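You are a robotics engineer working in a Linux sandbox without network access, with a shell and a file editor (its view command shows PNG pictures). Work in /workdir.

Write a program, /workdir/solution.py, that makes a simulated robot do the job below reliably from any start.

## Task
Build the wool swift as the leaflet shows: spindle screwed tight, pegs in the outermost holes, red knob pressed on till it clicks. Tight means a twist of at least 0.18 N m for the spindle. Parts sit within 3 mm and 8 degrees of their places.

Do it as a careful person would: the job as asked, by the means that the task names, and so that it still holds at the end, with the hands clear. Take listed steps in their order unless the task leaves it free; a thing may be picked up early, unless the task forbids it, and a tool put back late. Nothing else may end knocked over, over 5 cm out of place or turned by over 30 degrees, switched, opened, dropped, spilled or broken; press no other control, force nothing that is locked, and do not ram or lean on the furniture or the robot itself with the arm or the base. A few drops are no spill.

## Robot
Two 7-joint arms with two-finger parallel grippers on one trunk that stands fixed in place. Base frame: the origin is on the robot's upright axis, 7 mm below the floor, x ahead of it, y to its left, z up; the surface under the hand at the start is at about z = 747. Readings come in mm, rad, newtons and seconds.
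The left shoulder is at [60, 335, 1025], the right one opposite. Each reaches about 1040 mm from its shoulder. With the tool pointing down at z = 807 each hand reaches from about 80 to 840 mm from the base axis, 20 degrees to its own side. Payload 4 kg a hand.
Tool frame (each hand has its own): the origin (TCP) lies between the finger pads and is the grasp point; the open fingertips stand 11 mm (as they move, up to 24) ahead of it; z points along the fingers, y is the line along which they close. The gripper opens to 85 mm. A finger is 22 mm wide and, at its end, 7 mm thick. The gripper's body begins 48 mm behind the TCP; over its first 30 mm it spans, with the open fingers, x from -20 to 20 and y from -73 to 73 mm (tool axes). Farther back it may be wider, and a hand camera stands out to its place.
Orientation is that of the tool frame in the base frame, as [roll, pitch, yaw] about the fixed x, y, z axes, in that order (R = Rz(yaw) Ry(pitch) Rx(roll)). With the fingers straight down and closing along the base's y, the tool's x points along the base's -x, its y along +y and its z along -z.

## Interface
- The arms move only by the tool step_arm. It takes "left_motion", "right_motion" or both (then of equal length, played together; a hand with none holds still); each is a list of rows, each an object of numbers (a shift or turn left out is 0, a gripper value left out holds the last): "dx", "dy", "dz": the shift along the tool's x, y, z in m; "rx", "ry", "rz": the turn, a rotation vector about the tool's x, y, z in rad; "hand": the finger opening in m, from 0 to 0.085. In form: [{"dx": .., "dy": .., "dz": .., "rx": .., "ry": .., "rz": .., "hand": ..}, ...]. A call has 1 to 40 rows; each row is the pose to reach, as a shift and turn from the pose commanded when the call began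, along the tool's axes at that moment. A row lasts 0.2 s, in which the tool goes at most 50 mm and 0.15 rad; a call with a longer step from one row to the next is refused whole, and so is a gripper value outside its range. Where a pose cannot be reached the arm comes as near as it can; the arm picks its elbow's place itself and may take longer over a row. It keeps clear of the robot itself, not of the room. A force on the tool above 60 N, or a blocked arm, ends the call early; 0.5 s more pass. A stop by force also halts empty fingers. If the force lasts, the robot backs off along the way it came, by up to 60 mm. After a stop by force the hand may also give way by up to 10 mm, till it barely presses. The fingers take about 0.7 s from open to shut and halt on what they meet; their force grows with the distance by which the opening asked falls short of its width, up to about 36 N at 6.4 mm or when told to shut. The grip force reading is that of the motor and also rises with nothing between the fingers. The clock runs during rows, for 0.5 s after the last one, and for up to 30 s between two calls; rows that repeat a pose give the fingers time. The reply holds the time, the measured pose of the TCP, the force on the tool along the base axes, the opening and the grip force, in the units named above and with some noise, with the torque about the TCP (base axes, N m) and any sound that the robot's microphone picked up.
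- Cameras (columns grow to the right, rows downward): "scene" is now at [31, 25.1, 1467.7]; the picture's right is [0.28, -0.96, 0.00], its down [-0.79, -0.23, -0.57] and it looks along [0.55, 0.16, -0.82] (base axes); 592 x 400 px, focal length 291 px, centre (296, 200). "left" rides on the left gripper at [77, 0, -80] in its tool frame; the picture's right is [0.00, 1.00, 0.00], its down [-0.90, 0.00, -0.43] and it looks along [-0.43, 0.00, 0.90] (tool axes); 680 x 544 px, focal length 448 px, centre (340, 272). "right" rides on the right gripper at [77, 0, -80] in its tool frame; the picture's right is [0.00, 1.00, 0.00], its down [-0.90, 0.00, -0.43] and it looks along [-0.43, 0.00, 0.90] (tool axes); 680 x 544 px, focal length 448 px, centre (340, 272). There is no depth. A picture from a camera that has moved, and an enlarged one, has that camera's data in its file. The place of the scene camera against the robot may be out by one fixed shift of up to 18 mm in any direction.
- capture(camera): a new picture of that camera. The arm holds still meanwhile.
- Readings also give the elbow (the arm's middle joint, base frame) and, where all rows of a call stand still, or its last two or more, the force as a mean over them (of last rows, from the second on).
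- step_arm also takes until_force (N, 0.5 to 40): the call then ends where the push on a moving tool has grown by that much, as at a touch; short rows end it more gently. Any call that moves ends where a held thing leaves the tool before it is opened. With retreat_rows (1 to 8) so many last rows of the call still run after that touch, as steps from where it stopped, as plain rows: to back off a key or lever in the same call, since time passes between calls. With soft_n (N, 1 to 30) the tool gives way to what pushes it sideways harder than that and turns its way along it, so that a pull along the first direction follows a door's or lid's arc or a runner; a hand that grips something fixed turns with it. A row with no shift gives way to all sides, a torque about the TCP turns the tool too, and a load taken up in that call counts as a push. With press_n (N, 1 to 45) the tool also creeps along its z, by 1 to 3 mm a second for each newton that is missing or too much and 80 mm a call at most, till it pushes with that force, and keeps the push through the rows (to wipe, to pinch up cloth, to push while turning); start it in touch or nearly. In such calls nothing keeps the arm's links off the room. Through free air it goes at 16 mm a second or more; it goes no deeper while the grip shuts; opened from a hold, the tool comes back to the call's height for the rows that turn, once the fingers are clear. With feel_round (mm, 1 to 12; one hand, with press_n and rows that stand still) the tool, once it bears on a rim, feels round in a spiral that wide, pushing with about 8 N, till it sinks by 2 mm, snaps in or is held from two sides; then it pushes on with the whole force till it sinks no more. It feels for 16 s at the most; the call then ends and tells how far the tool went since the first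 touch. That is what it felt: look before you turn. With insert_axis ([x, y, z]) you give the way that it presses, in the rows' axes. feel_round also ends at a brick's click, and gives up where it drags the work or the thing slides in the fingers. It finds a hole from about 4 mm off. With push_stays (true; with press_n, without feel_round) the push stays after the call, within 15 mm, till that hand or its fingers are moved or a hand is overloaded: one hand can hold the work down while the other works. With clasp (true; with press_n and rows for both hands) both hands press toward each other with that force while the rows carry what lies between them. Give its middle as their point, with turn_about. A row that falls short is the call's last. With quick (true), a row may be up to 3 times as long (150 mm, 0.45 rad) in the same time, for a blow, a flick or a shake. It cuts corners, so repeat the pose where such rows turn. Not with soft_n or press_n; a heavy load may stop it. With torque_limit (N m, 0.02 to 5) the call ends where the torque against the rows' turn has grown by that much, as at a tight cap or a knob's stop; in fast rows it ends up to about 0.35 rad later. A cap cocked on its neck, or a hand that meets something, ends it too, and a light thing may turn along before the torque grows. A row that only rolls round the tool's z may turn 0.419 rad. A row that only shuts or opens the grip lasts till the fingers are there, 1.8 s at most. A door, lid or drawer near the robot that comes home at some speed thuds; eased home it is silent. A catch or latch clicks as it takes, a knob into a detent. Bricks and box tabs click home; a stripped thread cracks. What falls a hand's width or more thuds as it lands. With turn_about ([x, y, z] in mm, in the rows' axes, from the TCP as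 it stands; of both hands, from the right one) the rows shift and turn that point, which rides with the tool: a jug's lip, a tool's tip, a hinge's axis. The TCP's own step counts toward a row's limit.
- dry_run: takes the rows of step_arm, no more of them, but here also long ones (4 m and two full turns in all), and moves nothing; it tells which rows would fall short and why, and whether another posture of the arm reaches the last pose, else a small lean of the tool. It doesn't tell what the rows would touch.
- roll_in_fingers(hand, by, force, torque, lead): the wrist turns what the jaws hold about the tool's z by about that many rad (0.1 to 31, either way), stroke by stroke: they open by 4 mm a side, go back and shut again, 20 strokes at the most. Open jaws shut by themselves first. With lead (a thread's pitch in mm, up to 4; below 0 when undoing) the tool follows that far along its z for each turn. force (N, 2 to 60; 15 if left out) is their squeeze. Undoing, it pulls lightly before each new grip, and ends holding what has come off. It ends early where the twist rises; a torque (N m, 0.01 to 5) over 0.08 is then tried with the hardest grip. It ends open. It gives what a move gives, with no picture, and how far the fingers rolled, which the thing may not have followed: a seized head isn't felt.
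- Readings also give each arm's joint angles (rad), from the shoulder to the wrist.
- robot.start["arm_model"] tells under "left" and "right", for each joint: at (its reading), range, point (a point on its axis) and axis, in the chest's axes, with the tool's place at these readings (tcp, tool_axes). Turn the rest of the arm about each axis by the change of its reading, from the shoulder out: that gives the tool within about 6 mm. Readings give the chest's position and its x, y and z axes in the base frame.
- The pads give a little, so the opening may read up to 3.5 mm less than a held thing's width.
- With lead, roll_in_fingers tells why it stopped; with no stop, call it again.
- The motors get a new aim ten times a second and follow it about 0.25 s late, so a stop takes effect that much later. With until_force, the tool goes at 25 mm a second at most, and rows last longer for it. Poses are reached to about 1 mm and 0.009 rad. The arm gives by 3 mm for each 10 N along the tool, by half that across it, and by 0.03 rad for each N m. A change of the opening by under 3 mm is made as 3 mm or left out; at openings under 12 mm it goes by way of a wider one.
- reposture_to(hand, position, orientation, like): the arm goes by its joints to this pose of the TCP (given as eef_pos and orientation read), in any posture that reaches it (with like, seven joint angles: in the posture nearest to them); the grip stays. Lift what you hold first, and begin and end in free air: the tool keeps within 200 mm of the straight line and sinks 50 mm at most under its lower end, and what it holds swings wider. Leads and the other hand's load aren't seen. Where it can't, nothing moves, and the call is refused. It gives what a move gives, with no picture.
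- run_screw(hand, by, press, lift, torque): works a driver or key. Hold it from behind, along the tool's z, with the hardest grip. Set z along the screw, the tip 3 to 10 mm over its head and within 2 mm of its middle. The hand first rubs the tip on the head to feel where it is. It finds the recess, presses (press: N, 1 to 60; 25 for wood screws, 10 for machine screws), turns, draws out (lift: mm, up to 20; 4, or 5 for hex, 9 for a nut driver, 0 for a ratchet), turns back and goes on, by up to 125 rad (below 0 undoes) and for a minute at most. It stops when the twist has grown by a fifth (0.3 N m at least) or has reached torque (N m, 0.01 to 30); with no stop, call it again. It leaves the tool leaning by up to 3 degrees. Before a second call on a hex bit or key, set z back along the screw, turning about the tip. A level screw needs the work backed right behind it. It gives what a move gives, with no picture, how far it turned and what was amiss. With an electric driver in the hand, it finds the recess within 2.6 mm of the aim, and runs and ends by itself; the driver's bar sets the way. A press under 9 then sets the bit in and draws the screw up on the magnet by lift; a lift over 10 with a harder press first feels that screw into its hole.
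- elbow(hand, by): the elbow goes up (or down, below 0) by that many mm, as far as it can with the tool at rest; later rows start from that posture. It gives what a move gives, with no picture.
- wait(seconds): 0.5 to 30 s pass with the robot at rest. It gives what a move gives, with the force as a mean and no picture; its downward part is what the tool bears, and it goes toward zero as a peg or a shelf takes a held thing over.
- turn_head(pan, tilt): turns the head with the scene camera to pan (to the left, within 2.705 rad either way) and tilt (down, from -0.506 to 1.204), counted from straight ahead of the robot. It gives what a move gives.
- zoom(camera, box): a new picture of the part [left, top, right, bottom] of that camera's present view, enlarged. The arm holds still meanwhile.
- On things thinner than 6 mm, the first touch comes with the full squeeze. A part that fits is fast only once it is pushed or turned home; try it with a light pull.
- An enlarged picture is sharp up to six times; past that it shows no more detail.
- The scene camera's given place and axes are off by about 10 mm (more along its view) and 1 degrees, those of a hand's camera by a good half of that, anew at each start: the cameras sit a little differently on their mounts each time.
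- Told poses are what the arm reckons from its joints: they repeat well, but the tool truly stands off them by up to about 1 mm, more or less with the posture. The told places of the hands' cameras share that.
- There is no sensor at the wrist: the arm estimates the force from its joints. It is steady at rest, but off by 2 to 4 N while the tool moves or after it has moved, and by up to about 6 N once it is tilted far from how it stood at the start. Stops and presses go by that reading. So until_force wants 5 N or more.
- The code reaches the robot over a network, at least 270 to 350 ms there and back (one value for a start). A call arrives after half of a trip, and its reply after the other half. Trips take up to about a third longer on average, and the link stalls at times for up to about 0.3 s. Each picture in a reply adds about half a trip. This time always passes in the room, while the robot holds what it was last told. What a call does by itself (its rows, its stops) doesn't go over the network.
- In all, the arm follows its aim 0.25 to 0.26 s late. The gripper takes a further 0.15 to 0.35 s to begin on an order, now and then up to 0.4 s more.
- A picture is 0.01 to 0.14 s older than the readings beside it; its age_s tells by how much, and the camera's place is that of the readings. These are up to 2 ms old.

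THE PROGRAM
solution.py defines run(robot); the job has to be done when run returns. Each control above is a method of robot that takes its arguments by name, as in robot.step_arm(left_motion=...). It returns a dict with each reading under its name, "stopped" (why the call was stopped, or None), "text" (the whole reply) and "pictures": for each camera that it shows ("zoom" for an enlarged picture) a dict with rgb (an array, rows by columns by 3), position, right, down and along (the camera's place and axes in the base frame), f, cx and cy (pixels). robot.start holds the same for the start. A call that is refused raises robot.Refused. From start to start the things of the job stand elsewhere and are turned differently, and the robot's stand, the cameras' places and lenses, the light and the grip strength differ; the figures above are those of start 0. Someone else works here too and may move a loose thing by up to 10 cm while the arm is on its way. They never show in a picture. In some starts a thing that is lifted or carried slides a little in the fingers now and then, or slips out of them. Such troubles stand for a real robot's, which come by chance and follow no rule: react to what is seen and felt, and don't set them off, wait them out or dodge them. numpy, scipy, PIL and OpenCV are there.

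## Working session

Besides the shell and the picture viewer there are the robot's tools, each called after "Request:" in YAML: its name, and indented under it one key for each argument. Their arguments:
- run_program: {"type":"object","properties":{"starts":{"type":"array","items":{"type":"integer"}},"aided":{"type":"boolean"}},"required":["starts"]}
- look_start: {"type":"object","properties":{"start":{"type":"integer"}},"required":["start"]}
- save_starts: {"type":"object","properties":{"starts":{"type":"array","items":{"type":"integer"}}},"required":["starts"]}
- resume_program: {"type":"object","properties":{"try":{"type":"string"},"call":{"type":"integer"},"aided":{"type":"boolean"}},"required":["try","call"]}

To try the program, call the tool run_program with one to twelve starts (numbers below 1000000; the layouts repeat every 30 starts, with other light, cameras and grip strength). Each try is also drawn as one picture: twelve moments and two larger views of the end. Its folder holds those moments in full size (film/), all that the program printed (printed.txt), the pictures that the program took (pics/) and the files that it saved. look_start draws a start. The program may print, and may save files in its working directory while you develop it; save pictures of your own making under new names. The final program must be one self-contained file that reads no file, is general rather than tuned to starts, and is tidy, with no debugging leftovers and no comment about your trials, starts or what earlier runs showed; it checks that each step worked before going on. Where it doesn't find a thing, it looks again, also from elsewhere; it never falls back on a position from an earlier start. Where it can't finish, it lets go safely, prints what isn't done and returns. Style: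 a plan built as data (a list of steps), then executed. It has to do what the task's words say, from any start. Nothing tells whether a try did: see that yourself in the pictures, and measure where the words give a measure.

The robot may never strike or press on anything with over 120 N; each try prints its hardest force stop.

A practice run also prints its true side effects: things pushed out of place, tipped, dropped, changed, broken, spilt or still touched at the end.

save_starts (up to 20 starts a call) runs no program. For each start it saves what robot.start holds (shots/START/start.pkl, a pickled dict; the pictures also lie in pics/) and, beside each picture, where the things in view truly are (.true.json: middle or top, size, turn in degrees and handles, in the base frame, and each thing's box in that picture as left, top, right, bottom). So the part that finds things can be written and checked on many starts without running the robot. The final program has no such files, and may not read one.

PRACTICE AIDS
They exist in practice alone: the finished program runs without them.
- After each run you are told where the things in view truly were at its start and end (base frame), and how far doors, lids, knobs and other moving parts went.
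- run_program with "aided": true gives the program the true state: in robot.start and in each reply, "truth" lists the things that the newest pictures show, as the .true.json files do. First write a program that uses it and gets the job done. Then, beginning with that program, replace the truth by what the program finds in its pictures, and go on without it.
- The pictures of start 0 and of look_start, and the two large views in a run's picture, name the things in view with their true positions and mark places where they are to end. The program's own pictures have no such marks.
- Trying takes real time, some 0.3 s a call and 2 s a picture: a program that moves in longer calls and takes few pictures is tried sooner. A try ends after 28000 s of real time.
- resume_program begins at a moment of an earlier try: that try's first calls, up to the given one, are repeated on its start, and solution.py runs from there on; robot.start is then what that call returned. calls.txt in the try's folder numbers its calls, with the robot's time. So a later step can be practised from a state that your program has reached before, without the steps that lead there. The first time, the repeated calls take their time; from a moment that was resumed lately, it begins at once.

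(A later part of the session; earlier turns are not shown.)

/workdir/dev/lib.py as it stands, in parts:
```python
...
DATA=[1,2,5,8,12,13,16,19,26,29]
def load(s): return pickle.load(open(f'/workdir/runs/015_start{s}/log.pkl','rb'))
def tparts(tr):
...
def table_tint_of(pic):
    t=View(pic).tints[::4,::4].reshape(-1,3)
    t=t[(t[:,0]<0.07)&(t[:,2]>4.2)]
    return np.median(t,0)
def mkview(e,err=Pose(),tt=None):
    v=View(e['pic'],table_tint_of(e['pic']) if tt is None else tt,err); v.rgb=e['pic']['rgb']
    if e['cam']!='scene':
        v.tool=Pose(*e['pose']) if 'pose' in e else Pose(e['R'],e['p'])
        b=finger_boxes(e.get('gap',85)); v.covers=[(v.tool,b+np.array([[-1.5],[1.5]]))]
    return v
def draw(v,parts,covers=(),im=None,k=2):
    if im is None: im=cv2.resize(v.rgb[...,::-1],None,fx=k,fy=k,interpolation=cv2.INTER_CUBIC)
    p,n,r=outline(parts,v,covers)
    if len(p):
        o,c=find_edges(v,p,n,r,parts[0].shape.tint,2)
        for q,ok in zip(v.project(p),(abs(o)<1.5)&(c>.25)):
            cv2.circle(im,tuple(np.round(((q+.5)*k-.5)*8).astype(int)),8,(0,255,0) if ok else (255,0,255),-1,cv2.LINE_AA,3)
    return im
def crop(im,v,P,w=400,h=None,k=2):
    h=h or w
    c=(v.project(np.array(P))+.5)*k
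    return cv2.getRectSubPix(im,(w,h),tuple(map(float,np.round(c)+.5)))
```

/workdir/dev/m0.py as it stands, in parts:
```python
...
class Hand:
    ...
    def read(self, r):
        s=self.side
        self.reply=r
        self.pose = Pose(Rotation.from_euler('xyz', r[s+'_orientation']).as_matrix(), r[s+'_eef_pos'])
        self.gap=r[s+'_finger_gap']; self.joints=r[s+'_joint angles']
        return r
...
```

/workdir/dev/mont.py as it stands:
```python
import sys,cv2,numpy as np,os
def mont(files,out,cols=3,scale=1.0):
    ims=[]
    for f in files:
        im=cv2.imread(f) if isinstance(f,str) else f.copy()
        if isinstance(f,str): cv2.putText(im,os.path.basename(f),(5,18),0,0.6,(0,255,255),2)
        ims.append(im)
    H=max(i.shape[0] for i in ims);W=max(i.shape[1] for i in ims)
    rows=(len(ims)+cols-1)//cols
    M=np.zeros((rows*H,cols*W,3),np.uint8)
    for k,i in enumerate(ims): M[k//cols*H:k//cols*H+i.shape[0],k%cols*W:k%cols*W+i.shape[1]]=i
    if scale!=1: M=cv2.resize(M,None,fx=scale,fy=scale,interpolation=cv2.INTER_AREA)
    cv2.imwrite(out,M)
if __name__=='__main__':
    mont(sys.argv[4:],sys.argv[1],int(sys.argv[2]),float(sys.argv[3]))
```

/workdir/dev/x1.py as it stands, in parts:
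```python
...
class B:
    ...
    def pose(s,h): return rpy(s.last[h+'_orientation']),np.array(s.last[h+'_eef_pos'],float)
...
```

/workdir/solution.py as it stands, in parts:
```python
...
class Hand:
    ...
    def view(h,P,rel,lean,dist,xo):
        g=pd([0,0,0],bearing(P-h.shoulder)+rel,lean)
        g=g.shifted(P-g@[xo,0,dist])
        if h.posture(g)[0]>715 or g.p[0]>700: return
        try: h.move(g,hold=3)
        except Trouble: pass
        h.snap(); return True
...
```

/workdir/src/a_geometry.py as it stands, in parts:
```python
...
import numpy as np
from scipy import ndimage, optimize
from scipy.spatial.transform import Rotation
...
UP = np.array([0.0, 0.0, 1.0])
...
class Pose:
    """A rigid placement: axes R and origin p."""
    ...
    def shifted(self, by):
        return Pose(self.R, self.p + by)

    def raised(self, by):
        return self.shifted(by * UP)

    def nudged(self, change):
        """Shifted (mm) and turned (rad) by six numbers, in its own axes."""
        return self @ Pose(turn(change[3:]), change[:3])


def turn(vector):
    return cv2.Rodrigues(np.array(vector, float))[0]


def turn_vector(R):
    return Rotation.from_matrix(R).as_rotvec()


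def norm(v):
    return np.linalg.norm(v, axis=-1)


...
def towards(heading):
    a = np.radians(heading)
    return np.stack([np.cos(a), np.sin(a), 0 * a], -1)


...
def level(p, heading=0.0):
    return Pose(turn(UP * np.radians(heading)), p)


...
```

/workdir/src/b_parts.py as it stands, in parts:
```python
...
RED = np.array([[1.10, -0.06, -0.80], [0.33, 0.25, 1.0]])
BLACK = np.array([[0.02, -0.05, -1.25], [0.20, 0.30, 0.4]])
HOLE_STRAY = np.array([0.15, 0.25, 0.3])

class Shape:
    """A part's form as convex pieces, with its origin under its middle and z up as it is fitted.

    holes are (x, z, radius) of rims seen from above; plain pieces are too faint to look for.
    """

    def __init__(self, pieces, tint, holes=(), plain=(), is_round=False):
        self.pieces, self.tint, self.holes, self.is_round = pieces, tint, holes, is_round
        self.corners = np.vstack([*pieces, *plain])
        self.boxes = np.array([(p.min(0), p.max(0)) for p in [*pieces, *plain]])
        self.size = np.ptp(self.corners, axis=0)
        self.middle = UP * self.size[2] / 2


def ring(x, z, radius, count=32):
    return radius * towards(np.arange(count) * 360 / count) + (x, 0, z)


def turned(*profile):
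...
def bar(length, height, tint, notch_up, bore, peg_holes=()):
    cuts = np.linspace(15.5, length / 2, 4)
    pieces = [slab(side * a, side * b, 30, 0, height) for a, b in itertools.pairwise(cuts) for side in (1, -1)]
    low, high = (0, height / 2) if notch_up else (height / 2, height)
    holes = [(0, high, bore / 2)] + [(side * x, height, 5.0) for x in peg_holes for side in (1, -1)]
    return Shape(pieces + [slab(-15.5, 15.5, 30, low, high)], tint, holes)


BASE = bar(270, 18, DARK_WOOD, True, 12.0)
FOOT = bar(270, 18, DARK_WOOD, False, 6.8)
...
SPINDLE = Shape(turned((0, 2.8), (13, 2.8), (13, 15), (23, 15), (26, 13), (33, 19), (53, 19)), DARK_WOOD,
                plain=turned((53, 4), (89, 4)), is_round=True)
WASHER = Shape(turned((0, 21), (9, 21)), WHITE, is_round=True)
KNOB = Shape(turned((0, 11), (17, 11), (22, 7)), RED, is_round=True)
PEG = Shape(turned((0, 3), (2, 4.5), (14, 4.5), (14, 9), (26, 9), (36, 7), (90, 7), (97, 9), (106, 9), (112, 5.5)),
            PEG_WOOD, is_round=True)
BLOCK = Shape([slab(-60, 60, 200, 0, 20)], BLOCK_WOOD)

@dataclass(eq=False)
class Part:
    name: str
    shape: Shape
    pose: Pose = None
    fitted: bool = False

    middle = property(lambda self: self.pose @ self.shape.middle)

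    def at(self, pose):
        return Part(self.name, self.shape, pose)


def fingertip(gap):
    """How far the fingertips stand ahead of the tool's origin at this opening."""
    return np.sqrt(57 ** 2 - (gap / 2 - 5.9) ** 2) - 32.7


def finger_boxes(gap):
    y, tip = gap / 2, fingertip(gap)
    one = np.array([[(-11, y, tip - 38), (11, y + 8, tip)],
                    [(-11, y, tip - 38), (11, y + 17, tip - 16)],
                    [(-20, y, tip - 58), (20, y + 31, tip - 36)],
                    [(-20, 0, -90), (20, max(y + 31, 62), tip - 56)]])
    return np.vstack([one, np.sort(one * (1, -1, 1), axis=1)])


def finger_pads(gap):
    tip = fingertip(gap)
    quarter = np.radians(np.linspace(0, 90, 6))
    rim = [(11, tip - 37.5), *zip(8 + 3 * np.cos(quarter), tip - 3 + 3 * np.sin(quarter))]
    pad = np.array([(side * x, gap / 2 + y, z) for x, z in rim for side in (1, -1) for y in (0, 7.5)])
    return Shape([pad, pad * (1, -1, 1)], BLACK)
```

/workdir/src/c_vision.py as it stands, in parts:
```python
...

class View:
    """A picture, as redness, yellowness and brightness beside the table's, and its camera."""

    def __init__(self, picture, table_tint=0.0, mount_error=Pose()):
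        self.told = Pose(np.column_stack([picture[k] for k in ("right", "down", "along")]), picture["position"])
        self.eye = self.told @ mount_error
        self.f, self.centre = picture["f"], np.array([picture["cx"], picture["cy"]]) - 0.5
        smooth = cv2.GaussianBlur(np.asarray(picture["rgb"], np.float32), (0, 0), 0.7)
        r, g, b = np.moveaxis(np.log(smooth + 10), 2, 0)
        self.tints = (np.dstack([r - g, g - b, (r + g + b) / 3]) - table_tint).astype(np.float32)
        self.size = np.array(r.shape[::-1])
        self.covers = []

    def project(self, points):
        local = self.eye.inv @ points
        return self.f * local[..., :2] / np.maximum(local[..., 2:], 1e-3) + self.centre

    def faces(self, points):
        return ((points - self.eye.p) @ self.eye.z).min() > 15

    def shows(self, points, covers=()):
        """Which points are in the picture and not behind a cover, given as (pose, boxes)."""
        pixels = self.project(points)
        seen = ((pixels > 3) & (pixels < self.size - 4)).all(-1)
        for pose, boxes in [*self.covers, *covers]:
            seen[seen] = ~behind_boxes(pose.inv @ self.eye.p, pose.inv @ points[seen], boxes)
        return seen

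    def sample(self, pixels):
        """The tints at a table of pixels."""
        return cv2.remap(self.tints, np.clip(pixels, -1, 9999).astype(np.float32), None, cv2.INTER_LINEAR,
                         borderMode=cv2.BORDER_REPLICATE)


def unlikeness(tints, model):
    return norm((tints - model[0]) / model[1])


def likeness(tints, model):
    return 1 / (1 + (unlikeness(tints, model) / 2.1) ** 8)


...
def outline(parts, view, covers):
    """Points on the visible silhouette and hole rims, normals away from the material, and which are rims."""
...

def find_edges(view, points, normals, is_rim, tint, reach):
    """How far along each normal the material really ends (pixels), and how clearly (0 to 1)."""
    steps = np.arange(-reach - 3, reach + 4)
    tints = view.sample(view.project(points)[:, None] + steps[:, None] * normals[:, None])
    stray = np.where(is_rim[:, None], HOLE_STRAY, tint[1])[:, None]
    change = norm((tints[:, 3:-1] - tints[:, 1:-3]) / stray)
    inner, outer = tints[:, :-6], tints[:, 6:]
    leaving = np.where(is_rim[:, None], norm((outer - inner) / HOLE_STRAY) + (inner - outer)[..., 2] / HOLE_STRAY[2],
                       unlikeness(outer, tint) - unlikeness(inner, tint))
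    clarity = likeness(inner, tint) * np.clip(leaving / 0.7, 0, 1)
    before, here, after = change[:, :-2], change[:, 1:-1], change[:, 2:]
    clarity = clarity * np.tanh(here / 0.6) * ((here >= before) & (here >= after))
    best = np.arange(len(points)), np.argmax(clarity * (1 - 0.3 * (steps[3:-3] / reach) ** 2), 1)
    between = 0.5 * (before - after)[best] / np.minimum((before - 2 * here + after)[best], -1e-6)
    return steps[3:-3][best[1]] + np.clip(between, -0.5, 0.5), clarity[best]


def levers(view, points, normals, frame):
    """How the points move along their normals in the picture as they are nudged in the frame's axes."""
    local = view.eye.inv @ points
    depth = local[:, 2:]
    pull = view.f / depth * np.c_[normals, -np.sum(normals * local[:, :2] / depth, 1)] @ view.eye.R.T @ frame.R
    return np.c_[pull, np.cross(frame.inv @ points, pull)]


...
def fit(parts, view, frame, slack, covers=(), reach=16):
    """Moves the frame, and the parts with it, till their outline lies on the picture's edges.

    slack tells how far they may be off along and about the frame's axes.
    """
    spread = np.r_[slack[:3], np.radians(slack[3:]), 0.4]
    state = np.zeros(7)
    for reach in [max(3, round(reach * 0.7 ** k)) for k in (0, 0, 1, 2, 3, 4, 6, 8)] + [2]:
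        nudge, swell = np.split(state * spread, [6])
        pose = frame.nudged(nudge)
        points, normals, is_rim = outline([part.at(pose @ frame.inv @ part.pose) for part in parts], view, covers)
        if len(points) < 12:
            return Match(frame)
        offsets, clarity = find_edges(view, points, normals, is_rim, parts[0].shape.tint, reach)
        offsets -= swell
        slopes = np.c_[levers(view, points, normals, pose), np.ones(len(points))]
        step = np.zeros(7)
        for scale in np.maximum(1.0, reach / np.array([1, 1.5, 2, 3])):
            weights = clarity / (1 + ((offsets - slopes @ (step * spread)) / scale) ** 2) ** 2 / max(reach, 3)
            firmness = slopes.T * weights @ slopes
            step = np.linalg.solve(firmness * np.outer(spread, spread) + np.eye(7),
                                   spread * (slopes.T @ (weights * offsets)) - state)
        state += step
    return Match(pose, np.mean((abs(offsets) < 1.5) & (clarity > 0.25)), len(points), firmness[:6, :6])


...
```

View /workdir/tmp/m.png

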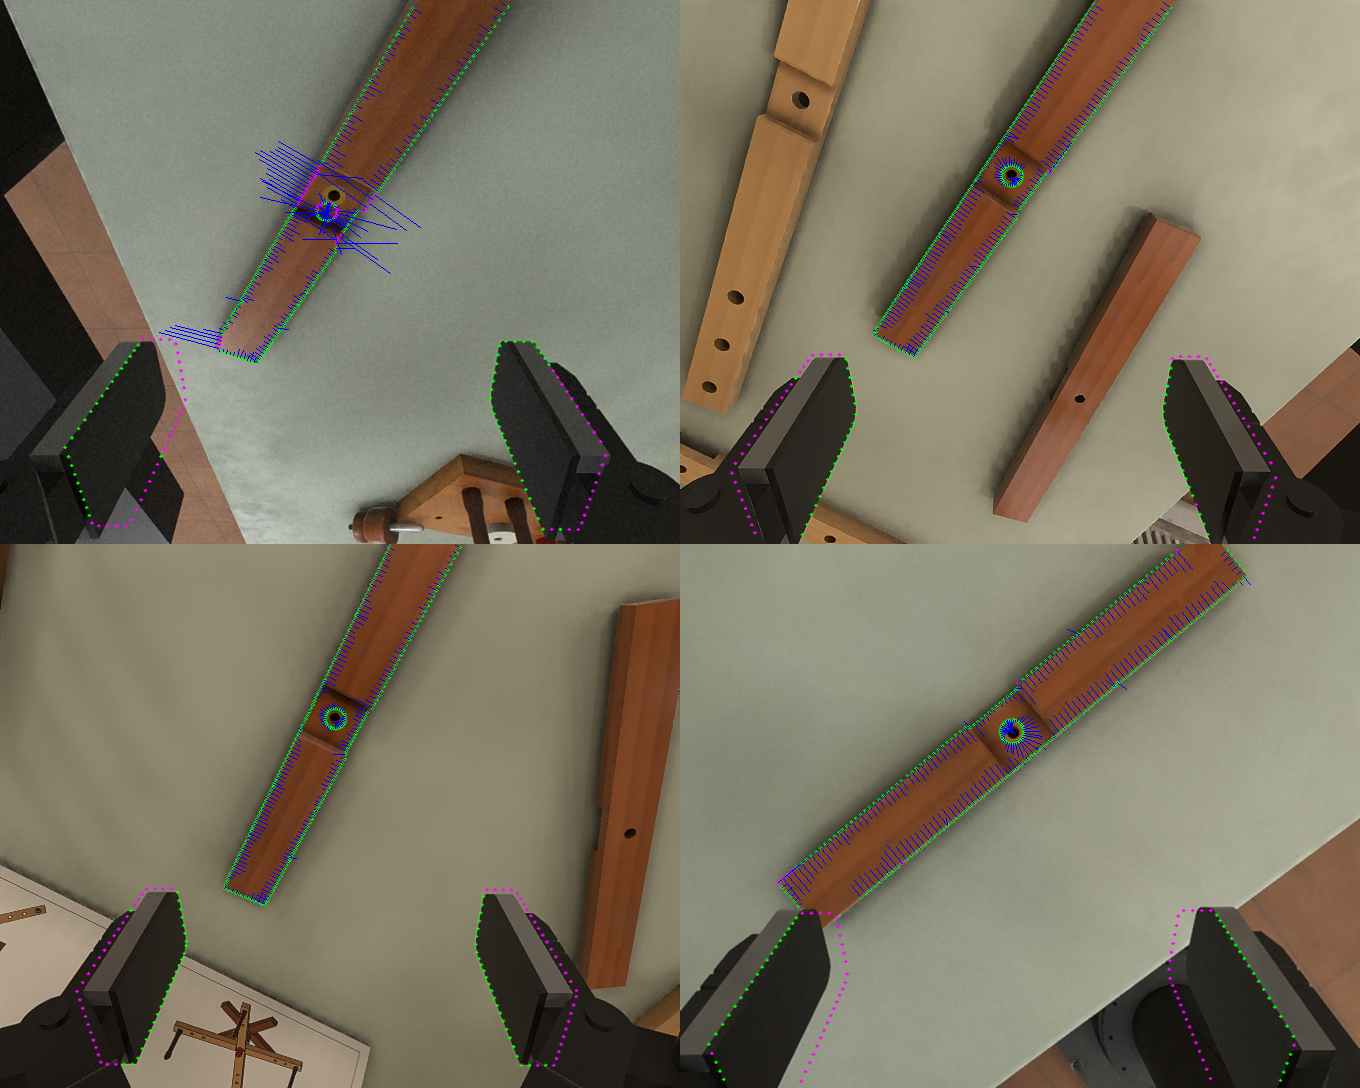

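```bash
cd /workdir && python - <<'E'
s=open('src/c_vision.py').read()
a=s.index('class View'); b=s.index('    def project')
s=s[:a]+'''class View:
    """A picture and its camera."""

    def __init__(self, picture, table_tint=0.0, mount_error=Pose()):
        self.told = Pose(np.column_stack([picture[k] for k in ("right", "down", "along")]), picture["position"])
        self.eye = self.told @ mount_error
        self.f, self.centre = picture["f"], np.array([picture["cx"], picture["cy"]]) - 0.5
        self.image = cv2.GaussianBlur(np.asarray(picture["rgb"], np.float32), (0, 0), 0.7) + 10
        self.size = np.array(self.image.shape[1::-1])
        self.table_tint = table_tint
        self.covers = []

'''+s[b:]
a=s.index('    def sample'); b=s.index('def unlikeness')
s=s[:a]+'''    def colours(self, pixels):
        return cv2.remap(self.image, np.clip(pixels, -1, 9999).astype(np.float32), None, cv2.INTER_LINEAR,
                         borderMode=cv2.BORDER_REPLICATE)

    def tints(self, pixels):
        """Redness, yellowness and brightness beside the table's, at a table of pixels."""
        return np.log(self.colours(pixels)) @ TINT_AXES - self.table_tint


'''+s[b:]
a=s.index('def find_edges'); b=s.index('def levers')
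s=s[:a]+'''def find_edges(view, points, normals, is_rim, tint, reach):
    """How far along each normal the material really ends (pixels), and how clearly (0 to 1)."""
    pixels, normals = view.project(points)[:, None], normals[:, None]
    stray = np.where(is_rim[:, None], HOLE_STRAY, tint[1])[:, None]
    steps = np.arange(-reach - 3, reach + 4)
    tints = view.tints(pixels + steps[:, None] * normals)
    inner, outer = tints[:, :-6], tints[:, 6:]
    drop = (inner - outer) / HOLE_STRAY
    leaving = np.where(is_rim[:, None], norm(drop) + drop[..., 2], unlikeness(outer, tint) - unlikeness(inner, tint))
    change = norm((tints[:, 4:-2] - tints[:, 2:-4]) / stray)
    clarity = likeness(inner, tint) * np.clip(leaving / 0.7, 0, 1) * change ** 2 / (change ** 2 + 0.25)
    best = np.argmax(clarity * (1 - 0.25 * (steps[3:-3] / reach) ** 2), 1)

    near = (best - reach)[:, None] + np.linspace(-3, 3, 25)
    colours = view.colours(pixels + near[..., None] * normals)
    colours = colours / colours.mean(1, keepdims=True) @ TINT_AXES / stray
    colours -= colours[:, -1:]
    material = np.sum(colours * colours[:, :1], -1) / (norm(colours[:, :1]) ** 2 + 1e-6)
    halfway = near[:, 0] + 0.25 * (np.clip(3 * material - 1, 0, 1).sum(1) - 0.5)
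    return halfway, clarity[np.arange(len(best)), best]


'''+s[b:]
s=s.replace("np.radians(slack[3:]), 0.4]","np.radians(slack[3:]), 0.25]")
open('src/c_vision.py','w').write(s)
s=open('src/b_parts.py').read()
s=s.replace("for y in (0, 7.5)","for y in (0, 1.2)").replace("HOLE_STRAY =","TINT_AXES = np.array([[1, -1, 0], [0, 1, -1], [1 / 3, 1 / 3, 1 / 3]]).T\nHOLE_STRAY =").replace("[0.02, -0.05, -1.25]","[0.02, -0.05, -1.40]")
open('src/b_parts.py','w').write(s)
s=open('dev/lib.py').read()
s=s.replace("t=View(pic).tints[::4,::4].reshape(-1,3)","t=np.log(View(pic).image[::4,::4].reshape(-1,3))@TINT_AXES")
open('dev/lib.py','w').write(s)
E
cat > dev/t4.py <<'E'
# full bundle over all bars with free f, k1, centre
from lib import *
R=[];PD=[]
for s in DATA:
    L=load(s); P=tparts(L[0]['truth0'])
    for cam in ('left','right'):
        E=[e for e in L if e['cam']==cam and e['gap']>80]
        V=[mkview(e) for e in E]; names=['base','foot','upper','lower']
        x=np.zeros(6+4+16+1+3*len(V))
        sp=np.r_[5,5,5,.01,.01,.01, .02,.03,1e-3,1e-3, np.tile([.5,.5,.3,.006],4), .3, np.full(3*len(V),.5)]
        for reach in (30,20,14,10,7,5,4,3,3,3):
            A=[];b=[];w=[]
            for i,v in enumerate(V):
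                y=x*sp
                v.eye=v.told.nudged(y[:6]).shifted(y[27+3*i:30+3*i])
                def proj(p,v=v,y=y):
                    l=v.eye.inv@p; u=l[...,:2]/np.maximum(l[...,2:],1e-3)
                    return v.f*(1+y[6])*u*(1+y[7]*np.minimum((u**2).sum(-1,keepdims=True),1.5))+v.centre
                v.project=proj
                for j,k in enumerate(names):
                    q=y[10+4*j:14+4*j]; p=P[k].at(P[k].pose.nudged(np.r_[q[:3],0,0,q[3]]))
                    pts,n,r=outline([p],v,())
                    if len(pts)<10: continue
                    o,c=find_edges(v,pts,n,r,p.shape.tint,reach)
                    J=np.zeros((len(pts),len(x))); u=v.project(pts)-v.centre
                    J[:,:6]=-levers(v,pts,n,v.eye); J[:,6]=(u*n).sum(1); J[:,7]=(u*n).sum(1)*(u**2).sum(1)/v.f**2
                    J[:,10+4*j:14+4*j]=levers(v,pts,n,p.pose)[:,[0,1,2,5]]; J[:,26]=1; J[:,27+3*i:30+3*i]=-levers(v,pts,n,Pose())[:,:3]
                    A.append(J*sp); b.append(o-y[26]); w.append(c)
            A=np.vstack(A);b=np.concatenate(b);w0=np.concatenate(w); st=0*x
            for sc in (1,2,3):
                w=w0/(1+((b-A@st)/(reach/sc))**2)**2/reach
                st=np.linalg.solve(A.T*w@A+np.eye(len(x)),A.T@(w*b)-x)
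            x+=st
        y=x*sp
        d=[]
        for v in V:
            v.covers=[]; v.eye=v.told.nudged(y[:6]); m=fit([Part('',finger_pads(85.1),v.tool)],v,v.tool,[3,3,3,0,0,0],reach=10); d.append(np.r_[(v.tool.inv@m.pose).p,m.support])
        print(s,cam[0],len(V),'t',y[:3],np.degrees(y[3:6]),'f%%%.2f k1 %.3f sw %.2f'%(y[6]*100,y[7],y[26]),'rms %.2f'%np.sqrt((w*(b-A@st)**2).sum()/w.sum()),'arm',y[27:].reshape(-1,3).std(0),'pad',np.median(d,0))
E
python dev/t4.py
```

```text
1 l 7 t [-0.61  3.05 -5.14] [-0.15  0.26 -0.02] f%-0.37 k1 -0.006 sw -0.34 rms 0.37 arm [0.15 0.17 0.39] pad [0.23 0.1  2.93 0.7 ]
1 r 9 t [-1.26  4.57 -0.54] [-1.18 -0.21 -0.26] f%-0.28 k1 -0.004 sw -0.75 rms 0.44 arm [0.17 0.19 0.17] pad [0.57 0.5  0.34 0.8 ]
2 l 8 t [ 3.7  -1.42  5.79] [-0.12  0.15  0.43] f%-0.22 k1 0.003 sw -0.17 rms 0.37 arm [0.38 0.11 0.3 ] pad [ 0.45  0.3  -0.15  0.89]
2 r 10 t [ 2.54 -0.37 -4.34] [ 0.12  0.01 -0.34] f%-0.22 k1 0.001 sw -0.32 rms 0.35 arm [0.16 0.16 0.2 ] pad [ 0.61 -0.26  0.09  0.81]
5 l 9 t [ 0.51 -0.68  5.09] [-0.2  -0.41  0.82] f%0.03 k1 -0.002 sw -0.33 rms 0.40 arm [0.32 0.3  0.28] pad [0.83 0.32 0.53 0.83]
5 r 10 t [5.04 6.05 0.22] [ 0.22 -0.68  0.06] f%0.47 k1 0.006 sw -0.37 rms 0.37 arm [0.15 0.14 0.16] pad [ 0.47  0.29 -1.49  0.77]
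8 l 8 t [  1.9    0.4  -13.17] [-0.17  0.4  -0.33] f%-0.31 k1 -0.001 sw -0.42 rms 0.37 arm [0.26 0.44 0.47] pad [ 0.95 -0.03  0.69  0.8 ]
8 r 10 t [-2.57 -0.21  6.25] [-0.36 -0.12  0.44] f%0.50 k1 -0.001 sw -0.76 rms 0.43 arm [0.14 0.13 0.33] pad [ 1.4  -0.28 -0.3   0.84]
12 l 9 t [ 1.97  0.79 -4.55] [-0.31 -0.04  0.2 ] f%0.28 k1 -0.001 sw -0.45 rms 0.36 arm [0.27 0.34 0.33] pad [1.35 0.13 0.41 0.78]
12 r 9 t [ 2.24 -3.45 -4.28] [ 0.19 -0.2   0.19] f%-1.18 k1 0.002 sw -0.76 rms 0.45 arm [0.13 0.23 0.28] pad [-0.51 -0.32  2.18  0.77]
13 l 9 t [-2.15 -0.   -0.6 ] [0.14 0.04 0.75] f%0.39 k1 -0.001 sw -0.26 rms 0.39 arm [0.33 0.37 0.35] pad [ 1.61  0.3  -0.36  0.8 ]
13 r 9 t [ 6.06 -4.39  2.07] [-0.54  0.33 -0.05] f%-0.44 k1 0.001 sw -0.38 rms 0.35 arm [0.22 0.21 0.12] pad [-0.    0.22  0.97  0.81]
16 l 9 t [ 4.51 -1.02 12.69] [-0.35 -0.01 -0.1 ] f%0.31 k1 -0.003 sw -0.15 rms 0.40 arm [0.59 0.25 0.36] pad [ 1.98  0.05 -0.36  0.96]
16 r 7 t [ 0.86  0.03 -7.78] [-0.09 -0.2  -0.23] f%-0.81 k1 -0.001 sw -0.70 rms 0.33 arm [0.06 0.05 0.03] pad [-0.79 -0.2   1.74  0.8 ]
19 l 8 t [2.94 1.2  7.69] [-0.61  0.35  0.22] f%0.62 k1 -0.001 sw -0.26 rms 0.34 arm [0.14 0.27 0.19] pad [ 1.43  0.03 -0.44  0.74]
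19 r 9 t [ 3.86  7.61 -4.11] [-0.96 -0.03  0.75] f%-0.66 k1 -0.005 sw -0.42 rms 0.40 arm [0.37 0.3  0.17] pad [ 0.36 -0.56  1.16  0.77]
26 l 9 t [ 5.16 -3.48 -2.52] [ 0.97 -0.28  0.4 ] f%0.08 k1 -0.002 sw -0.36 rms 0.38 arm [0.24 0.28 0.27] pad [0.78 0.7  0.45 0.88]
26 r 10 t [ 6.23 -0.14  8.09] [-0.32 -0.25 -0.19] f%1.57 k1 0.000 sw -0.94 rms 0.46 arm [0.15 0.21 0.25] pad [ 2.47  0.45 -1.49  0.84]
29 l 9 t [ 6.2  -5.23  0.93] [ 0.27 -0.29 -0.52] f%0.32 k1 0.004 sw -0.15 rms 0.37 arm [0.35 0.26 0.33] pad [ 1.16  0.13 -0.85  0.9 ]
29 r 10 t [-6.91 -0.67 -5.04] [0.38 0.08 0.17] f%0.55 k1 -0.001 sw -0.77 rms 0.34 arm [0.22 0.14 0.21] pad [ 1.34 -0.15 -0.07  0.81]
```

```bash
cd /workdir && python - <<'E'
s=open('dev/t4.py').read()
s=s.replace(".02,.03,1e-3","1e-6,1e-6,1e-3").replace("[3,3,3,0,0,0]","[3,3,3,3,3,3]").replace("np.r_[(v.tool.inv@m.pose).p,m.support]","np.r_[(v.tool.inv@m.pose).p,np.degrees(turn_vector((v.tool.inv@m.pose).R)),m.support]")
a=s.index("        print(s,cam")
s=s[:a]+"""        print(s,cam[0],'sw %.2f'%y[26],'pad',np.median(d,0),np.median(abs(d-np.median(d,0)),0)[:6]); PD.append(np.median(d,0)); e=Pose().nudged(y[:6]); CAL[s,cam]=(e.R,e.p)
print(np.mean(PD,0),np.std(PD,0))
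pickle.dump(CAL,open('/workdir/tmp/cal.pkl','wb'))
"""
s=s.replace("R=[];","CAL={};")
open('dev/t4.py','w').write(s)
E
python dev/t4.py
```

```text
1 l sw -0.35 pad [ 0.67  0.15  2.06 -0.02 -0.05  0.02  0.71] [0.12 0.21 0.69 0.06 0.08 0.06]
1 r sw -0.72 pad [ 0.77  0.38 -0.08  0.02 -0.09 -0.07  0.8 ] [0.09 0.08 0.37 0.09 0.04 0.06]
2 l sw -0.17 pad [ 0.67  0.26 -0.21  0.09 -0.16  0.02  0.9 ] [0.18 0.14 0.13 0.04 0.04 0.03]
2 r sw -0.32 pad [ 0.8  -0.25 -0.08 -0.04 -0.1  -0.06  0.79] [0.09 0.12 0.28 0.02 0.07 0.05]
5 l sw -0.31 pad [ 0.83  0.25  0.43  0.   -0.21  0.1   0.77] [0.11 0.18 0.51 0.04 0.05 0.04]
5 r sw -0.39 pad [ 0.32  0.31 -0.42  0.13  0.13 -0.01  0.75] [0.02 0.08 0.23 0.06 0.05 0.07]
8 l sw -0.42 pad [ 1.23 -0.16  0.11  0.01 -0.17  0.    0.81] [0.16 0.07 0.17 0.01 0.06 0.03]
8 r sw -0.77 pad [ 0.82 -0.22  0.35 -0.01 -0.26  0.06  0.84] [0.2  0.13 0.25 0.05 0.02 0.04]
12 l sw -0.44 pad [ 0.98  0.17  0.71  0.04 -0.12  0.1   0.78] [0.19 0.12 0.49 0.03 0.04 0.09]
12 r sw -0.74 pad [ 0.69 -0.41  2.27  0.02 -0.08 -0.07  0.76] [0.05 0.05 0.44 0.03 0.03 0.07]
13 l sw -0.26 pad [ 1.12  0.58  1.22 -0.2  -0.28  0.12  0.76] [0.12 0.24 0.4  0.33 0.19 0.29]
13 r sw -0.37 pad [ 0.4   0.09  0.37 -0.03 -0.13  0.11  0.83] [0.34 0.21 0.06 0.08 0.03 0.07]
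16 l sw -0.13 pad [ 1.29  0.06 -0.2  -0.02 -0.24  0.14  0.96] [0.1  0.1  0.12 0.05 0.08 0.04]
16 r sw -0.65 pad [ 0.19 -0.21  0.54 -0.08 -0.02  0.05  0.8 ] [0.09 0.16 0.46 0.05 0.02 0.01]
19 l sw -0.27 pad [ 0.61  0.08 -0.76  0.07 -0.12  0.07  0.86] [0.13 0.12 0.2  0.06 0.02 0.04]
19 r sw -0.39 pad [ 0.89 -0.45  1.38 -0.04 -0.04  0.17  0.75] [0.05 0.2  0.93 0.06 0.07 0.09]
26 l sw -0.35 pad [ 0.76  0.75  0.42  0.24 -0.1   0.03  0.89] [0.19 0.06 0.14 0.04 0.05 0.04]
26 r sw -0.92 pad [ 0.6   0.28  0.34  0.15 -0.07 -0.05  0.88] [0.14 0.12 0.17 0.04 0.09 0.02]
29 l sw -0.16 pad [ 0.78  0.26 -0.09  0.06 -0.2   0.11  0.91] [0.14 0.11 0.14 0.03 0.04 0.06]
29 r sw -0.76 pad [ 0.74 -0.31  0.74 -0.14 -0.09 -0.13  0.79] [0.13 0.14 0.48 0.04 0.09 0.07]
[ 0.76  0.08  0.45  0.01 -0.12  0.04  0.82] [0.27 0.32 0.76 0.1  0.09 0.08 0.06]
```

```bash
cd /workdir && cat > dev/t5.py <<'E'
from lib import *
CAL=pickle.load(open('/workdir/tmp/cal.pkl','rb'))
def pads(g,tip,w,th,r):
    q = np.radians(np.linspace(0, 90, 6))
    rim = [(w, tip - 37.5), *zip(w-r + r * np.cos(q), tip - r + r * np.sin(q))]
    pad = np.array([(side * x, g / 2 + y, z) for x, z in rim for side in (1, -1) for y in (0, th)])
    return Shape([pad, pad * (1, -1, 1)], BLACK)
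VV={}
for s in DATA:
    L=load(s)
    for cam in ('left','right'):
        VV[s,cam]=[mkview(e,Pose(*CAL[s,cam])) for e in L if e['cam']==cam and e['gap']>80][:5]
back=np.array([[(-15,-50,-30),(15,50,-22)]],float)
def ev(par,told=False):
    D=[];W=[]
    for k,V in VV.items():
        d=[]
        for v in V:
            v.covers=[]; f=v.tool
            if told: f=v.eye@v.told.inv@v.tool
            m=fit([Part('',pads(*par),f)],v,f,[5,5,5,.6,.6,.6] if told else [3,3,3,3,3,3],reach=40 if told else 8,covers=[] if told else [(v.tool,back)])
            if told: m=fit([Part('',pads(*par),m.pose)],v,m.pose,[5,5,5,1,1,1],reach=10,covers=[(m.pose,back)])
            e=v.tool.inv@m.pose
            d.append(np.r_[e.p,np.degrees(turn_vector(e.R)),m.support])
        D.append(np.median(d,0)); W+=list(abs(d-D[-1]))
    print(par,np.mean(D,0),np.std(D,0),np.percentile(W,80,axis=0))
if __name__=='__main__':
  for par in [(85.1,11.1,11,1.2,3),(85.8,12,11,1.2,3),(85.8,12,11,1.2,4),(85.8,12,11,1.2,2),(85.8,12,11,1.5,3),(85.8,12,11,.9,3)]: ev(par)
E
python dev/t5.py
```

```text
(85.1, 11.1, 11, 1.2, 3) [ 0.86  0.08 -0.04  0.03 -0.19  0.03  0.92] [0.25 0.3  0.36 0.07 0.08 0.08 0.02] [0.2  0.18 0.23 0.08 0.09 0.08 0.03]
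(85.8, 12, 11, 1.2, 3) [ 0.33  0.07 -0.2   0.03 -0.22  0.03  0.91] [0.25 0.3  0.4  0.08 0.09 0.1  0.02] [0.2  0.19 0.23 0.08 0.12 0.11 0.04]
(85.8, 12, 11, 1.2, 4) [ 0.3   0.06 -0.2   0.04 -0.32  0.03  0.94] [0.25 0.3  0.4  0.08 0.11 0.1  0.02] [0.21 0.21 0.26 0.09 0.1  0.11 0.02]
(85.8, 12, 11, 1.2, 2) [ 0.33  0.07 -0.19  0.03 -0.25  0.01  0.89] [0.25 0.3  0.41 0.07 0.11 0.09 0.02] [0.2  0.2  0.24 0.08 0.08 0.11 0.02]
(85.8, 12, 11, 1.5, 3) [-0.06  0.06 -0.18  0.   -0.06  0.02  0.92] [0.26 0.31 0.39 0.06 0.07 0.08 0.02] [0.2  0.18 0.24 0.09 0.08 0.09 0.03]
(85.8, 12, 11, 0.9, 3) [ 0.75  0.08 -0.17  0.04 -0.31  0.02  0.87] [0.26 0.3  0.4  0.09 0.11 0.1  0.04] [0.21 0.22 0.24 0.1  0.09 0.16 0.04]
```

```bash
cd /workdir/dev && python -c "
from t5 import *
for par in [(85.1,11.1,11,1.5,4),(85.1,11.6,11,1.5,4),(85.5,11.7,11,1.6,4),(85.5,11.7,11,1.6,5),(85.5,11.5,11,1.8,4)]: ev(par)
ev((85.5,11.7,11,1.6,4),True)
"
```

```text
(85.1, 11.1, 11, 1.5, 4) [ 0.47  0.07 -0.08  0.01 -0.03  0.04  0.98] [0.25 0.31 0.37 0.06 0.08 0.09 0.03] [0.21 0.18 0.26 0.08 0.11 0.11 0.04]
(85.1, 11.6, 11, 1.5, 4) [ 0.47  0.07 -0.57  0.01 -0.03  0.04  0.98] [0.25 0.31 0.37 0.06 0.08 0.1  0.03] [0.2  0.18 0.26 0.09 0.11 0.12 0.04]
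(85.5, 11.7, 11, 1.6, 4) [ 0.03  0.05 -0.26  0.   -0.03  0.01  0.99] [0.26 0.3  0.38 0.05 0.08 0.11 0.02] [0.22 0.19 0.25 0.09 0.09 0.12 0.04]
(85.5, 11.7, 11, 1.6, 5) [ 0.06  0.05 -0.06  0.01  0.11  0.01  0.99] [0.26 0.3  0.39 0.06 0.08 0.1  0.02] [0.21 0.19 0.26 0.09 0.08 0.08 0.04]
(85.5, 11.5, 11, 1.8, 4) [-0.22  0.05 -0.   -0.01  0.11  0.    0.99] [0.26 0.3  0.38 0.06 0.08 0.1  0.02] [0.22 0.18 0.26 0.09 0.09 0.12 0.02]
(85.5, 11.7, 11, 1.6, 4) [ 0.03  0.05 -0.27  0.01 -0.05  0.03  0.99] [0.25 0.32 0.38 0.07 0.17 0.1  0.02] [0.22 0.22 0.27 0.08 0.07 0.11 0.04]
```

```bash
cd /workdir && python - <<'E'
s=open('src/b_parts.py').read()
a=s.index('\n\ndef finger_pads')
s=s[:a]+'''

def rubber_pads():
    """The black faces of the open fingers, in the tool's frame."""
    rim = [(11, -26, 0), *((6.7, 7.2, 0) + 4.3 * towards(np.linspace(0, 90, 6)))]
    pad = np.array([(side * x, y, z) for x, z, _ in rim for side in (1, -1) for y in (42.75, 44.35)])
    return Shape([pad, pad * (1, -1, 1)], BLACK)
'''
s=s.replace('''    def __init__(self, pieces, tint, holes=(), plain=(), is_round=False):
        self.pieces, self.tint, self.holes, self.is_round = pieces, tint, holes, is_round
''','''    def __init__(self, pieces, tint, holes=(), plain=(), is_round=False, notch_up=None, rests=(0,)):
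        self.pieces, self.tint, self.holes = pieces, tint, holes
        self.is_round, self.notch_up, self.rests = is_round, notch_up, rests
''').replace('''        self.middle = UP * self.size[2] / 2
''','''        self.middle = UP * self.size[2] / 2

    def resting(self, roll):
        """The pose in which it lies, rolled so far about its x, with its middle over the origin."""
        pose = Pose(turn([np.radians(roll), 0, 0])) @ Pose(p=-self.middle)
        return pose.raised(-(pose @ self.corners)[:, 2].min())
''').replace("plain pieces are too faint to look for.","plain pieces are too faint to look for;\n    rests are the rolls about its x in which it may lie on the table.")
s=s.replace("tint, holes)\n\n\nBASE","tint, holes, notch_up=notch_up)\n\n\nBASE")
s=s.replace("(89, 4)), is_round=True)","(89, 4)), is_round=True, rests=(90,))").replace("RED, is_round=True)","RED, is_round=True, rests=(0, 90, 180))").replace("PEG_WOOD, is_round=True)","PEG_WOOD, is_round=True, rests=(90,))")
open('src/b_parts.py','w').write(s)
s=open('src/c_vision.py').read()
a=s.index('@dataclass\nclass Match')
s=s[:a]+'''@dataclass
class Match:
    """Where a frame was seen, and which share of the outline agrees with that."""
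    pose: Pose = None
    support: float = 0.0


def fit(parts, view, frame, slack, covers=(), reach=12):
    """Moves the frame, and the parts with it, till their outline lies on the picture's edges.

    slack tells how far they may be off along and about the frame's axes.
    """
    spread = np.r_[slack[:3], np.radians(slack[3:]), 0.25]
    state = np.zeros(7)
    for reach in [max(3, round(reach * 0.7 ** k)) for k in (0, 0, 1, 2, 3, 4, 6, 8)] + [2]:
        nudge, swell = np.split(state * spread, [6])
        pose = frame.nudged(nudge)
        points, normals, is_rim = outline([part.at(pose @ frame.inv @ part.pose) for part in parts], view, covers)
        if len(points) < 12:
            return Match(frame)
        offsets, clarity = find_edges(view, points, normals, is_rim, parts[0].shape.tint, reach)
        offsets += EDGE_BIAS - swell
        slopes = np.c_[levers(view, points, normals, pose), np.ones(len(points))] * spread
        step = np.zeros(7)
        for scale in np.maximum(1.0, reach / np.array([1, 1.5, 2, 3])):
            weighed = slopes.T * clarity / (1 + ((offsets - slopes @ step) / scale) ** 2) ** 2 / max(reach, 3)
            step = np.linalg.solve(weighed @ slopes + np.eye(7), weighed @ offsets - state)
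        state += step
    agrees = (abs(offsets) < 1.5) & (clarity > 0.25)
    grip = levers(view, points, normals, pose)[:, :2] ** 2
    return Match(pose, min(agrees.mean(), 0.15 + min(agrees @ grip / (grip.sum(0) + 3 * grip.max()))))


def best_match(matches, enough=0.85):
    """The best of the matches; it looks no further once one is good enough."""
    best = Match()
    for match in matches:
        best = max(best, match, key=lambda m: m.support)
        if best.support >= enough:
            break
    return best


def tool_in_picture(view, tool):
    """Where the picture shows the tool, by its open fingers."""
    pads, roots = rubber_pads(), np.array([[(-15, -50, -30), (15, 50, -22)]])

    def fit_pads(guess):
        for reach in (30, 10):
            match = fit([Part("pads", pads, guess)], view, guess, (5, 5, 5, 1, 1, 1), [(guess, roots)], reach)
            guess = match.pose
        return match

    return best_match((fit_pads(tool @ Pose(p=p)) for p in itertools.product((0, -6, 6), repeat=3)), 0.9)


def shows_notch(view, part):
    """Whether the top of a bar is broken by a notch at its middle."""
    x, y = np.meshgrid(np.arange(-40, 40, 0.5), (-10, -8, 8, 10))
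    light = view.tints(view.project(part.pose @ np.dstack([x, y, 0 * x + part.shape.size[2]])))[..., 2]
    dips = ndimage.grey_closing(light, (1, 90)) - light
    return ndimage.uniform_filter1d(np.median(dips, 0), 4)[30:130].max()


def top_view(view, low, high, height, cell):
    """The tints on a level plane, on a grid from low to high (x, y), where they are seen, and the grid."""
    x, y = np.mgrid[low[0]:high[0]:cell, low[1]:high[1]:cell]
    grid = np.dstack([x, y, np.full(x.shape, height)])
    return view.tints(view.project(grid)), view.shows(grid), grid


def likely_places(shape, rest, view, table, count=5):
    """Level frames on the table in which something of this footprint and colour may be resting."""
    cell = 3.0 if max(shape.size) > 150 else 2.0
    tints, seen, grid = top_view(view, *table.bounds, table.height + (rest @ shape.middle)[2], cell)
    like = np.where(seen, likeness(tints, shape.tint), 0.3).astype(np.float32)
    half = int(norm(shape.size) / 2 / cell) + 8
    best, headings = np.zeros(like.shape), np.zeros(like.shape)
    for heading in np.arange(0, 360, 12) if shape.is_round else np.arange(0, 180, 2):
        stamp = np.zeros((2 * half + 1,) * 2, np.uint8)
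        for piece in shape.pieces:
            flat = (level((0, 0, 0), heading) @ rest @ piece)[:, 1::-1] / cell + half
            cv2.fillConvexPoly(stamp, cv2.convexHull(np.round(flat * 16).astype(np.int32)), 1, shift=4)
        away = cv2.distanceTransform(1 - stamp, cv2.DIST_L2, 3) * cell
        around = (away > 4) & (away < 14)
        score = cv2.filter2D(like, -1, stamp / stamp.sum() - around / around.sum())
        headings[score > best] = heading
        best = np.maximum(best, score)
    peaks = (best == ndimage.maximum_filter(best, 15)) & (best > 0.2)
    peaks[peaks] = table.bears(grid[peaks])
    order = np.argsort(-best[peaks])[:count]
    return [level((x, y, table.height), heading) for (x, y, _), heading in zip(grid[peaks][order], headings[peaks][order])]


def search(part, view, table, height_slack, covers=()):
    """Every fair match of a loose part lying on the table in this picture."""
    shape = part.shape
    for rest in map(shape.resting, shape.rests):
        for place in likely_places(shape, rest, view, table):
            for heading in (0, 180) if rest.tilt == 90 else (0,):
                frame = place @ level(rest @ shape.middle, heading)
                held = Pose(p=-(rest @ shape.middle)) @ rest
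                slack = (8, 8, height_slack, 6, 0, 15) if rest.tilt == 90 else (8, 8, height_slack, 1, 1, 4)
                match = fit([part.at(frame @ held)], view, frame, slack, covers)
                yield Match(match.pose @ held, match.support)
'''
s=s.replace("class View:","EDGE_BIAS = 0.4\n\n\nclass View:")
open('src/c_vision.py','w').write(s)
s=open('src/a_geometry.py').read().replace('import ndimage, optimize','import ndimage'); open('src/a_geometry.py','w').write(s)
E
cat > dev/t6.py <<'E'
from lib import *
import time
CAL=pickle.load(open('/workdir/tmp/cal.pkl','rb'))
class T: 
    bounds=((150,-750),(1100,800)); height=742
    bears=staticmethod(lambda p: np.ones(len(p),bool))
for s in DATA:
    L=load(s); P=tparts(L[0]['truth0']); tt=table_tint_of(L[4]['pic'])
    V=[mkview(e,tt=tt) for e in L[3:6]]; out=[]; t=time.time()
    for k in ('base','foot','lower','upper','block','spindle'):
        good=[];bad=[]
        for v in V:
            for m in search(P[k],v,T,15 if k!='spindle' else 1):
                p=P[k].at(m.pose); d=norm((p.middle-P[k].middle)[:2])
                (good if d<45 else bad).append((round(m.support,2),round(shows_notch(v,p),2) if p.shape.notch_up is not None else '',round(d)))
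        f=lambda a:'%s/%s/%s'%max(a) if a else '-'
        out.append(f'{k[:2]} {f(good)} x{f(bad)}')
    print(s,' | '.join(out),round(time.time()-t))
E
python dev/t6.py
```

```text
1 ba 0.99/0.52/22 x0.88/0.02/167 | fo 0.91/0.02/25 x0.91/0.52/164 | lo 0.52/0.44/24 x0.53/0.01/149 | up 0.5/0.01/24 x0.53/0.44/197 | bl 0.88//15 x0.37//586 | sp 0.72//13 x0.66//298 13
2 ba 1.0/0.16/17 x0.86/0.04/170 | fo 1.0/0.03/16 x0.88/0.16/154 | lo 0.6/0.38/18 x0.54/0.02/301 | up 0.55/0.02/7 x0.55/0.38/308 | bl 0.91//17 x0.37//658 | sp 0.99//18 x0.59//735 14
5 ba 1.0/0.36/11 x0.69/0.02/428 | fo - x0.88/0.36/250 | lo 0.53/0.4/11 x0.56/0.01/100 | up 0.55/0.01/12 x0.51/0.4/91 | bl 0.86//11 x0.81//360 | sp 1.0//14 x0.89//543 14
8 ba 1.0/0.5/10 x0.92/0.24/192 | fo 0.96/0.24/13 x0.91/0.5/211 | lo 0.51/0.36/10 x0.51/0.01/122 | up 0.55/0.01/29 x0.51/0.37/143 | bl 0.96//9 x0.62//71 | sp 1.0//8 x0.59//396 13
12 ba 0.97/0.43/11 x0.86/0.05/206 | fo 0.98/0.04/19 x0.89/0.44/174 | lo 0.6/0.24/18 x0.57/0.03/98 | up 0.59/0.03/19 x0.56/0.24/63 | bl 0.95//9 x0.58//437 | sp 1.0//12 x0.64//306 14
13 ba 1.0/0.38/12 x0.87/0.06/274 | fo 0.99/0.06/16 x0.89/0.37/253 | lo 0.54/0.65/13 x0.52/0.02/74 | up 0.51/0.02/11 x0.51/0.65/95 | bl 0.94//16 x0.69//427 | sp 1.0//14 x0.58//455 13
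16 ba 0.91/0.63/5 x0.87/0.06/125 | fo 0.98/0.06/5 x0.94/0.63/135 | lo 0.55/0.55/4 x0.54/0.04/120 | up 0.57/0.03/10 x0.53/0.55/130 | bl 0.91//8 x0.4//609 | sp 1.0//24 x0.64//388 13
19 ba 1.0/0.16/20 x0.85/0.02/487 | fo 0.94/0.03/17 x0.87/0.16/511 | lo 0.52/0.3/17 x0.6/0.02/123 | up 0.58/0.02/20 x0.56/0.3/131 | bl 0.95//19 x0.72//464 | sp 0.95//32 x0.65//529 12
26 ba 0.97/0.64/6 x0.88/0.03/286 | fo 0.98/0.03/5 x0.96/0.64/288 | lo 0.55/0.44/12 x0.53/0.02/135 | up 0.56/0.02/15 x0.54/0.44/115 | bl 0.95//5 x0.61//424 | sp 0.94//5 x0.56//658 12
29 ba 1.0/0.4/20 x0.86/0.05/211 | fo 0.98/0.05/19 x0.85/0.4/175 | lo 0.47/0.41/18 x0.46/0.01/130 | up 0.48/0.01/19 x0.5/0.4/110 | bl 0.96//18 x0.4//403 | sp 0.98//24 x0.53//569 12
```

```bash
cd /workdir && cat > dev/t7.py <<'E'
from lib import *
CAL=pickle.load(open('/workdir/tmp/cal.pkl','rb'))
R={};IM={}
for s in DATA:
    L=load(s); P=tparts(L[0]['truth0'])
    for e in L[6:]:
        v=mkview(e,Pose(*CAL[s,e['cam']]))
        for k,p in P.items():
            cov=[(q.pose,q.shape.boxes+np.array([[-1],[1]])) for q in P.values() if q is not p]
            if not v.shows(p.middle[None])[0] or norm(p.middle-v.eye.p)>400 or e['gap']<80: continue
            if len(outline([p],v,cov)[0])<40: continue
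            kk=k.rstrip('0123')
            fr=level(p.middle,p.pose.heading); sl=(3,3,1,.3,.3,2)
            if kk=='peg': fr=level(p.pose@(0,0,10)); sl=(1,1,.5,4,4,0)
            if kk=='spindle': sl=(3,3,1,5,0,5)
            m=fit([p],v,fr,sl,cov); q=p.at(m.pose@fr.inv@p.pose)
            R.setdefault(kk,[]).append(np.r_[q.middle-p.middle,m.support,shows_notch(v,q) if p.shape.notch_up is not None else 0])
            w={'peg':340,'spindle':240,'washer':170,'knob':120}.get(kk,600)
            IM.setdefault(kk,[]).append((m.support,cv2.resize(crop(draw(v,[q],cov),v,q.middle if kk not in('upper','lower') else q.pose@(0,0,8),w),(340,340))))
for k,a in R.items():
    a=np.array(a); print(k,len(a),a[:,:3].mean(0),a[:,:3].std(0),np.percentile(a[:,3],[0,10,50,90]),np.percentile(a[:,4],[0,10,50,90,100]))
ims=[]
for k in ('lower','peg','spindle','washer','knob'):
    a=sorted(IM[k],key=lambda x:x[0]); ims+=[a[0][1],a[1][1],a[len(a)//2][1]]
mont([ims[3*(i%5)+i//5] for i in range(15)],'/workdir/tmp/m.png',5)
E
python dev/t7.py
```

```text
base 91 [ 0.37  0.04 -0.23] [0.71 0.61 0.45] [0.49 0.76 0.99 1.  ] [0.16 0.4  0.64 1.04 1.64]
foot 39 [-0.04  0.23 -0.26] [0.84 0.88 0.38] [0.41 0.56 0.8  1.  ] [0.02 0.02 0.04 0.17 0.54]
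peg 128 [ 0.07 -0.05 -0.01] [0.58 0.66 0.04] [0.   0.38 0.59 0.76] [0. 0. 0. 0. 0.]
block 33 [ 0.32 -0.47  0.29] [1.06 0.7  0.32] [0.87 0.91 0.99 1.  ] [0. 0. 0. 0. 0.]
upper 24 [-2.6  -0.03  0.69] [5.59 0.98 0.66] [0.24 0.31 0.41 0.48] [0.01 0.01 0.02 0.03 0.75]
washer 24 [ 0.03 -0.23  0.58] [0.41 0.52 0.23] [0.79 1.   1.   1.  ] [0. 0. 0. 0. 0.]
knob 28 [ 0.39 -0.14  0.21] [0.47 0.52 0.09] [0.88 0.91 0.96 1.  ] [0. 0. 0. 0. 0.]
spindle 31 [ 0.11 -0.26 -0.35] [0.44 0.42 0.16] [0.59 0.89 0.98 1.  ] [0. 0. 0. 0. 0.]
lower 31 [0.91 0.62 0.26] [4.15 2.83 0.28] [0.17 0.24 0.37 0.5 ] [0.38 0.45 0.61 0.83 1.03]
```

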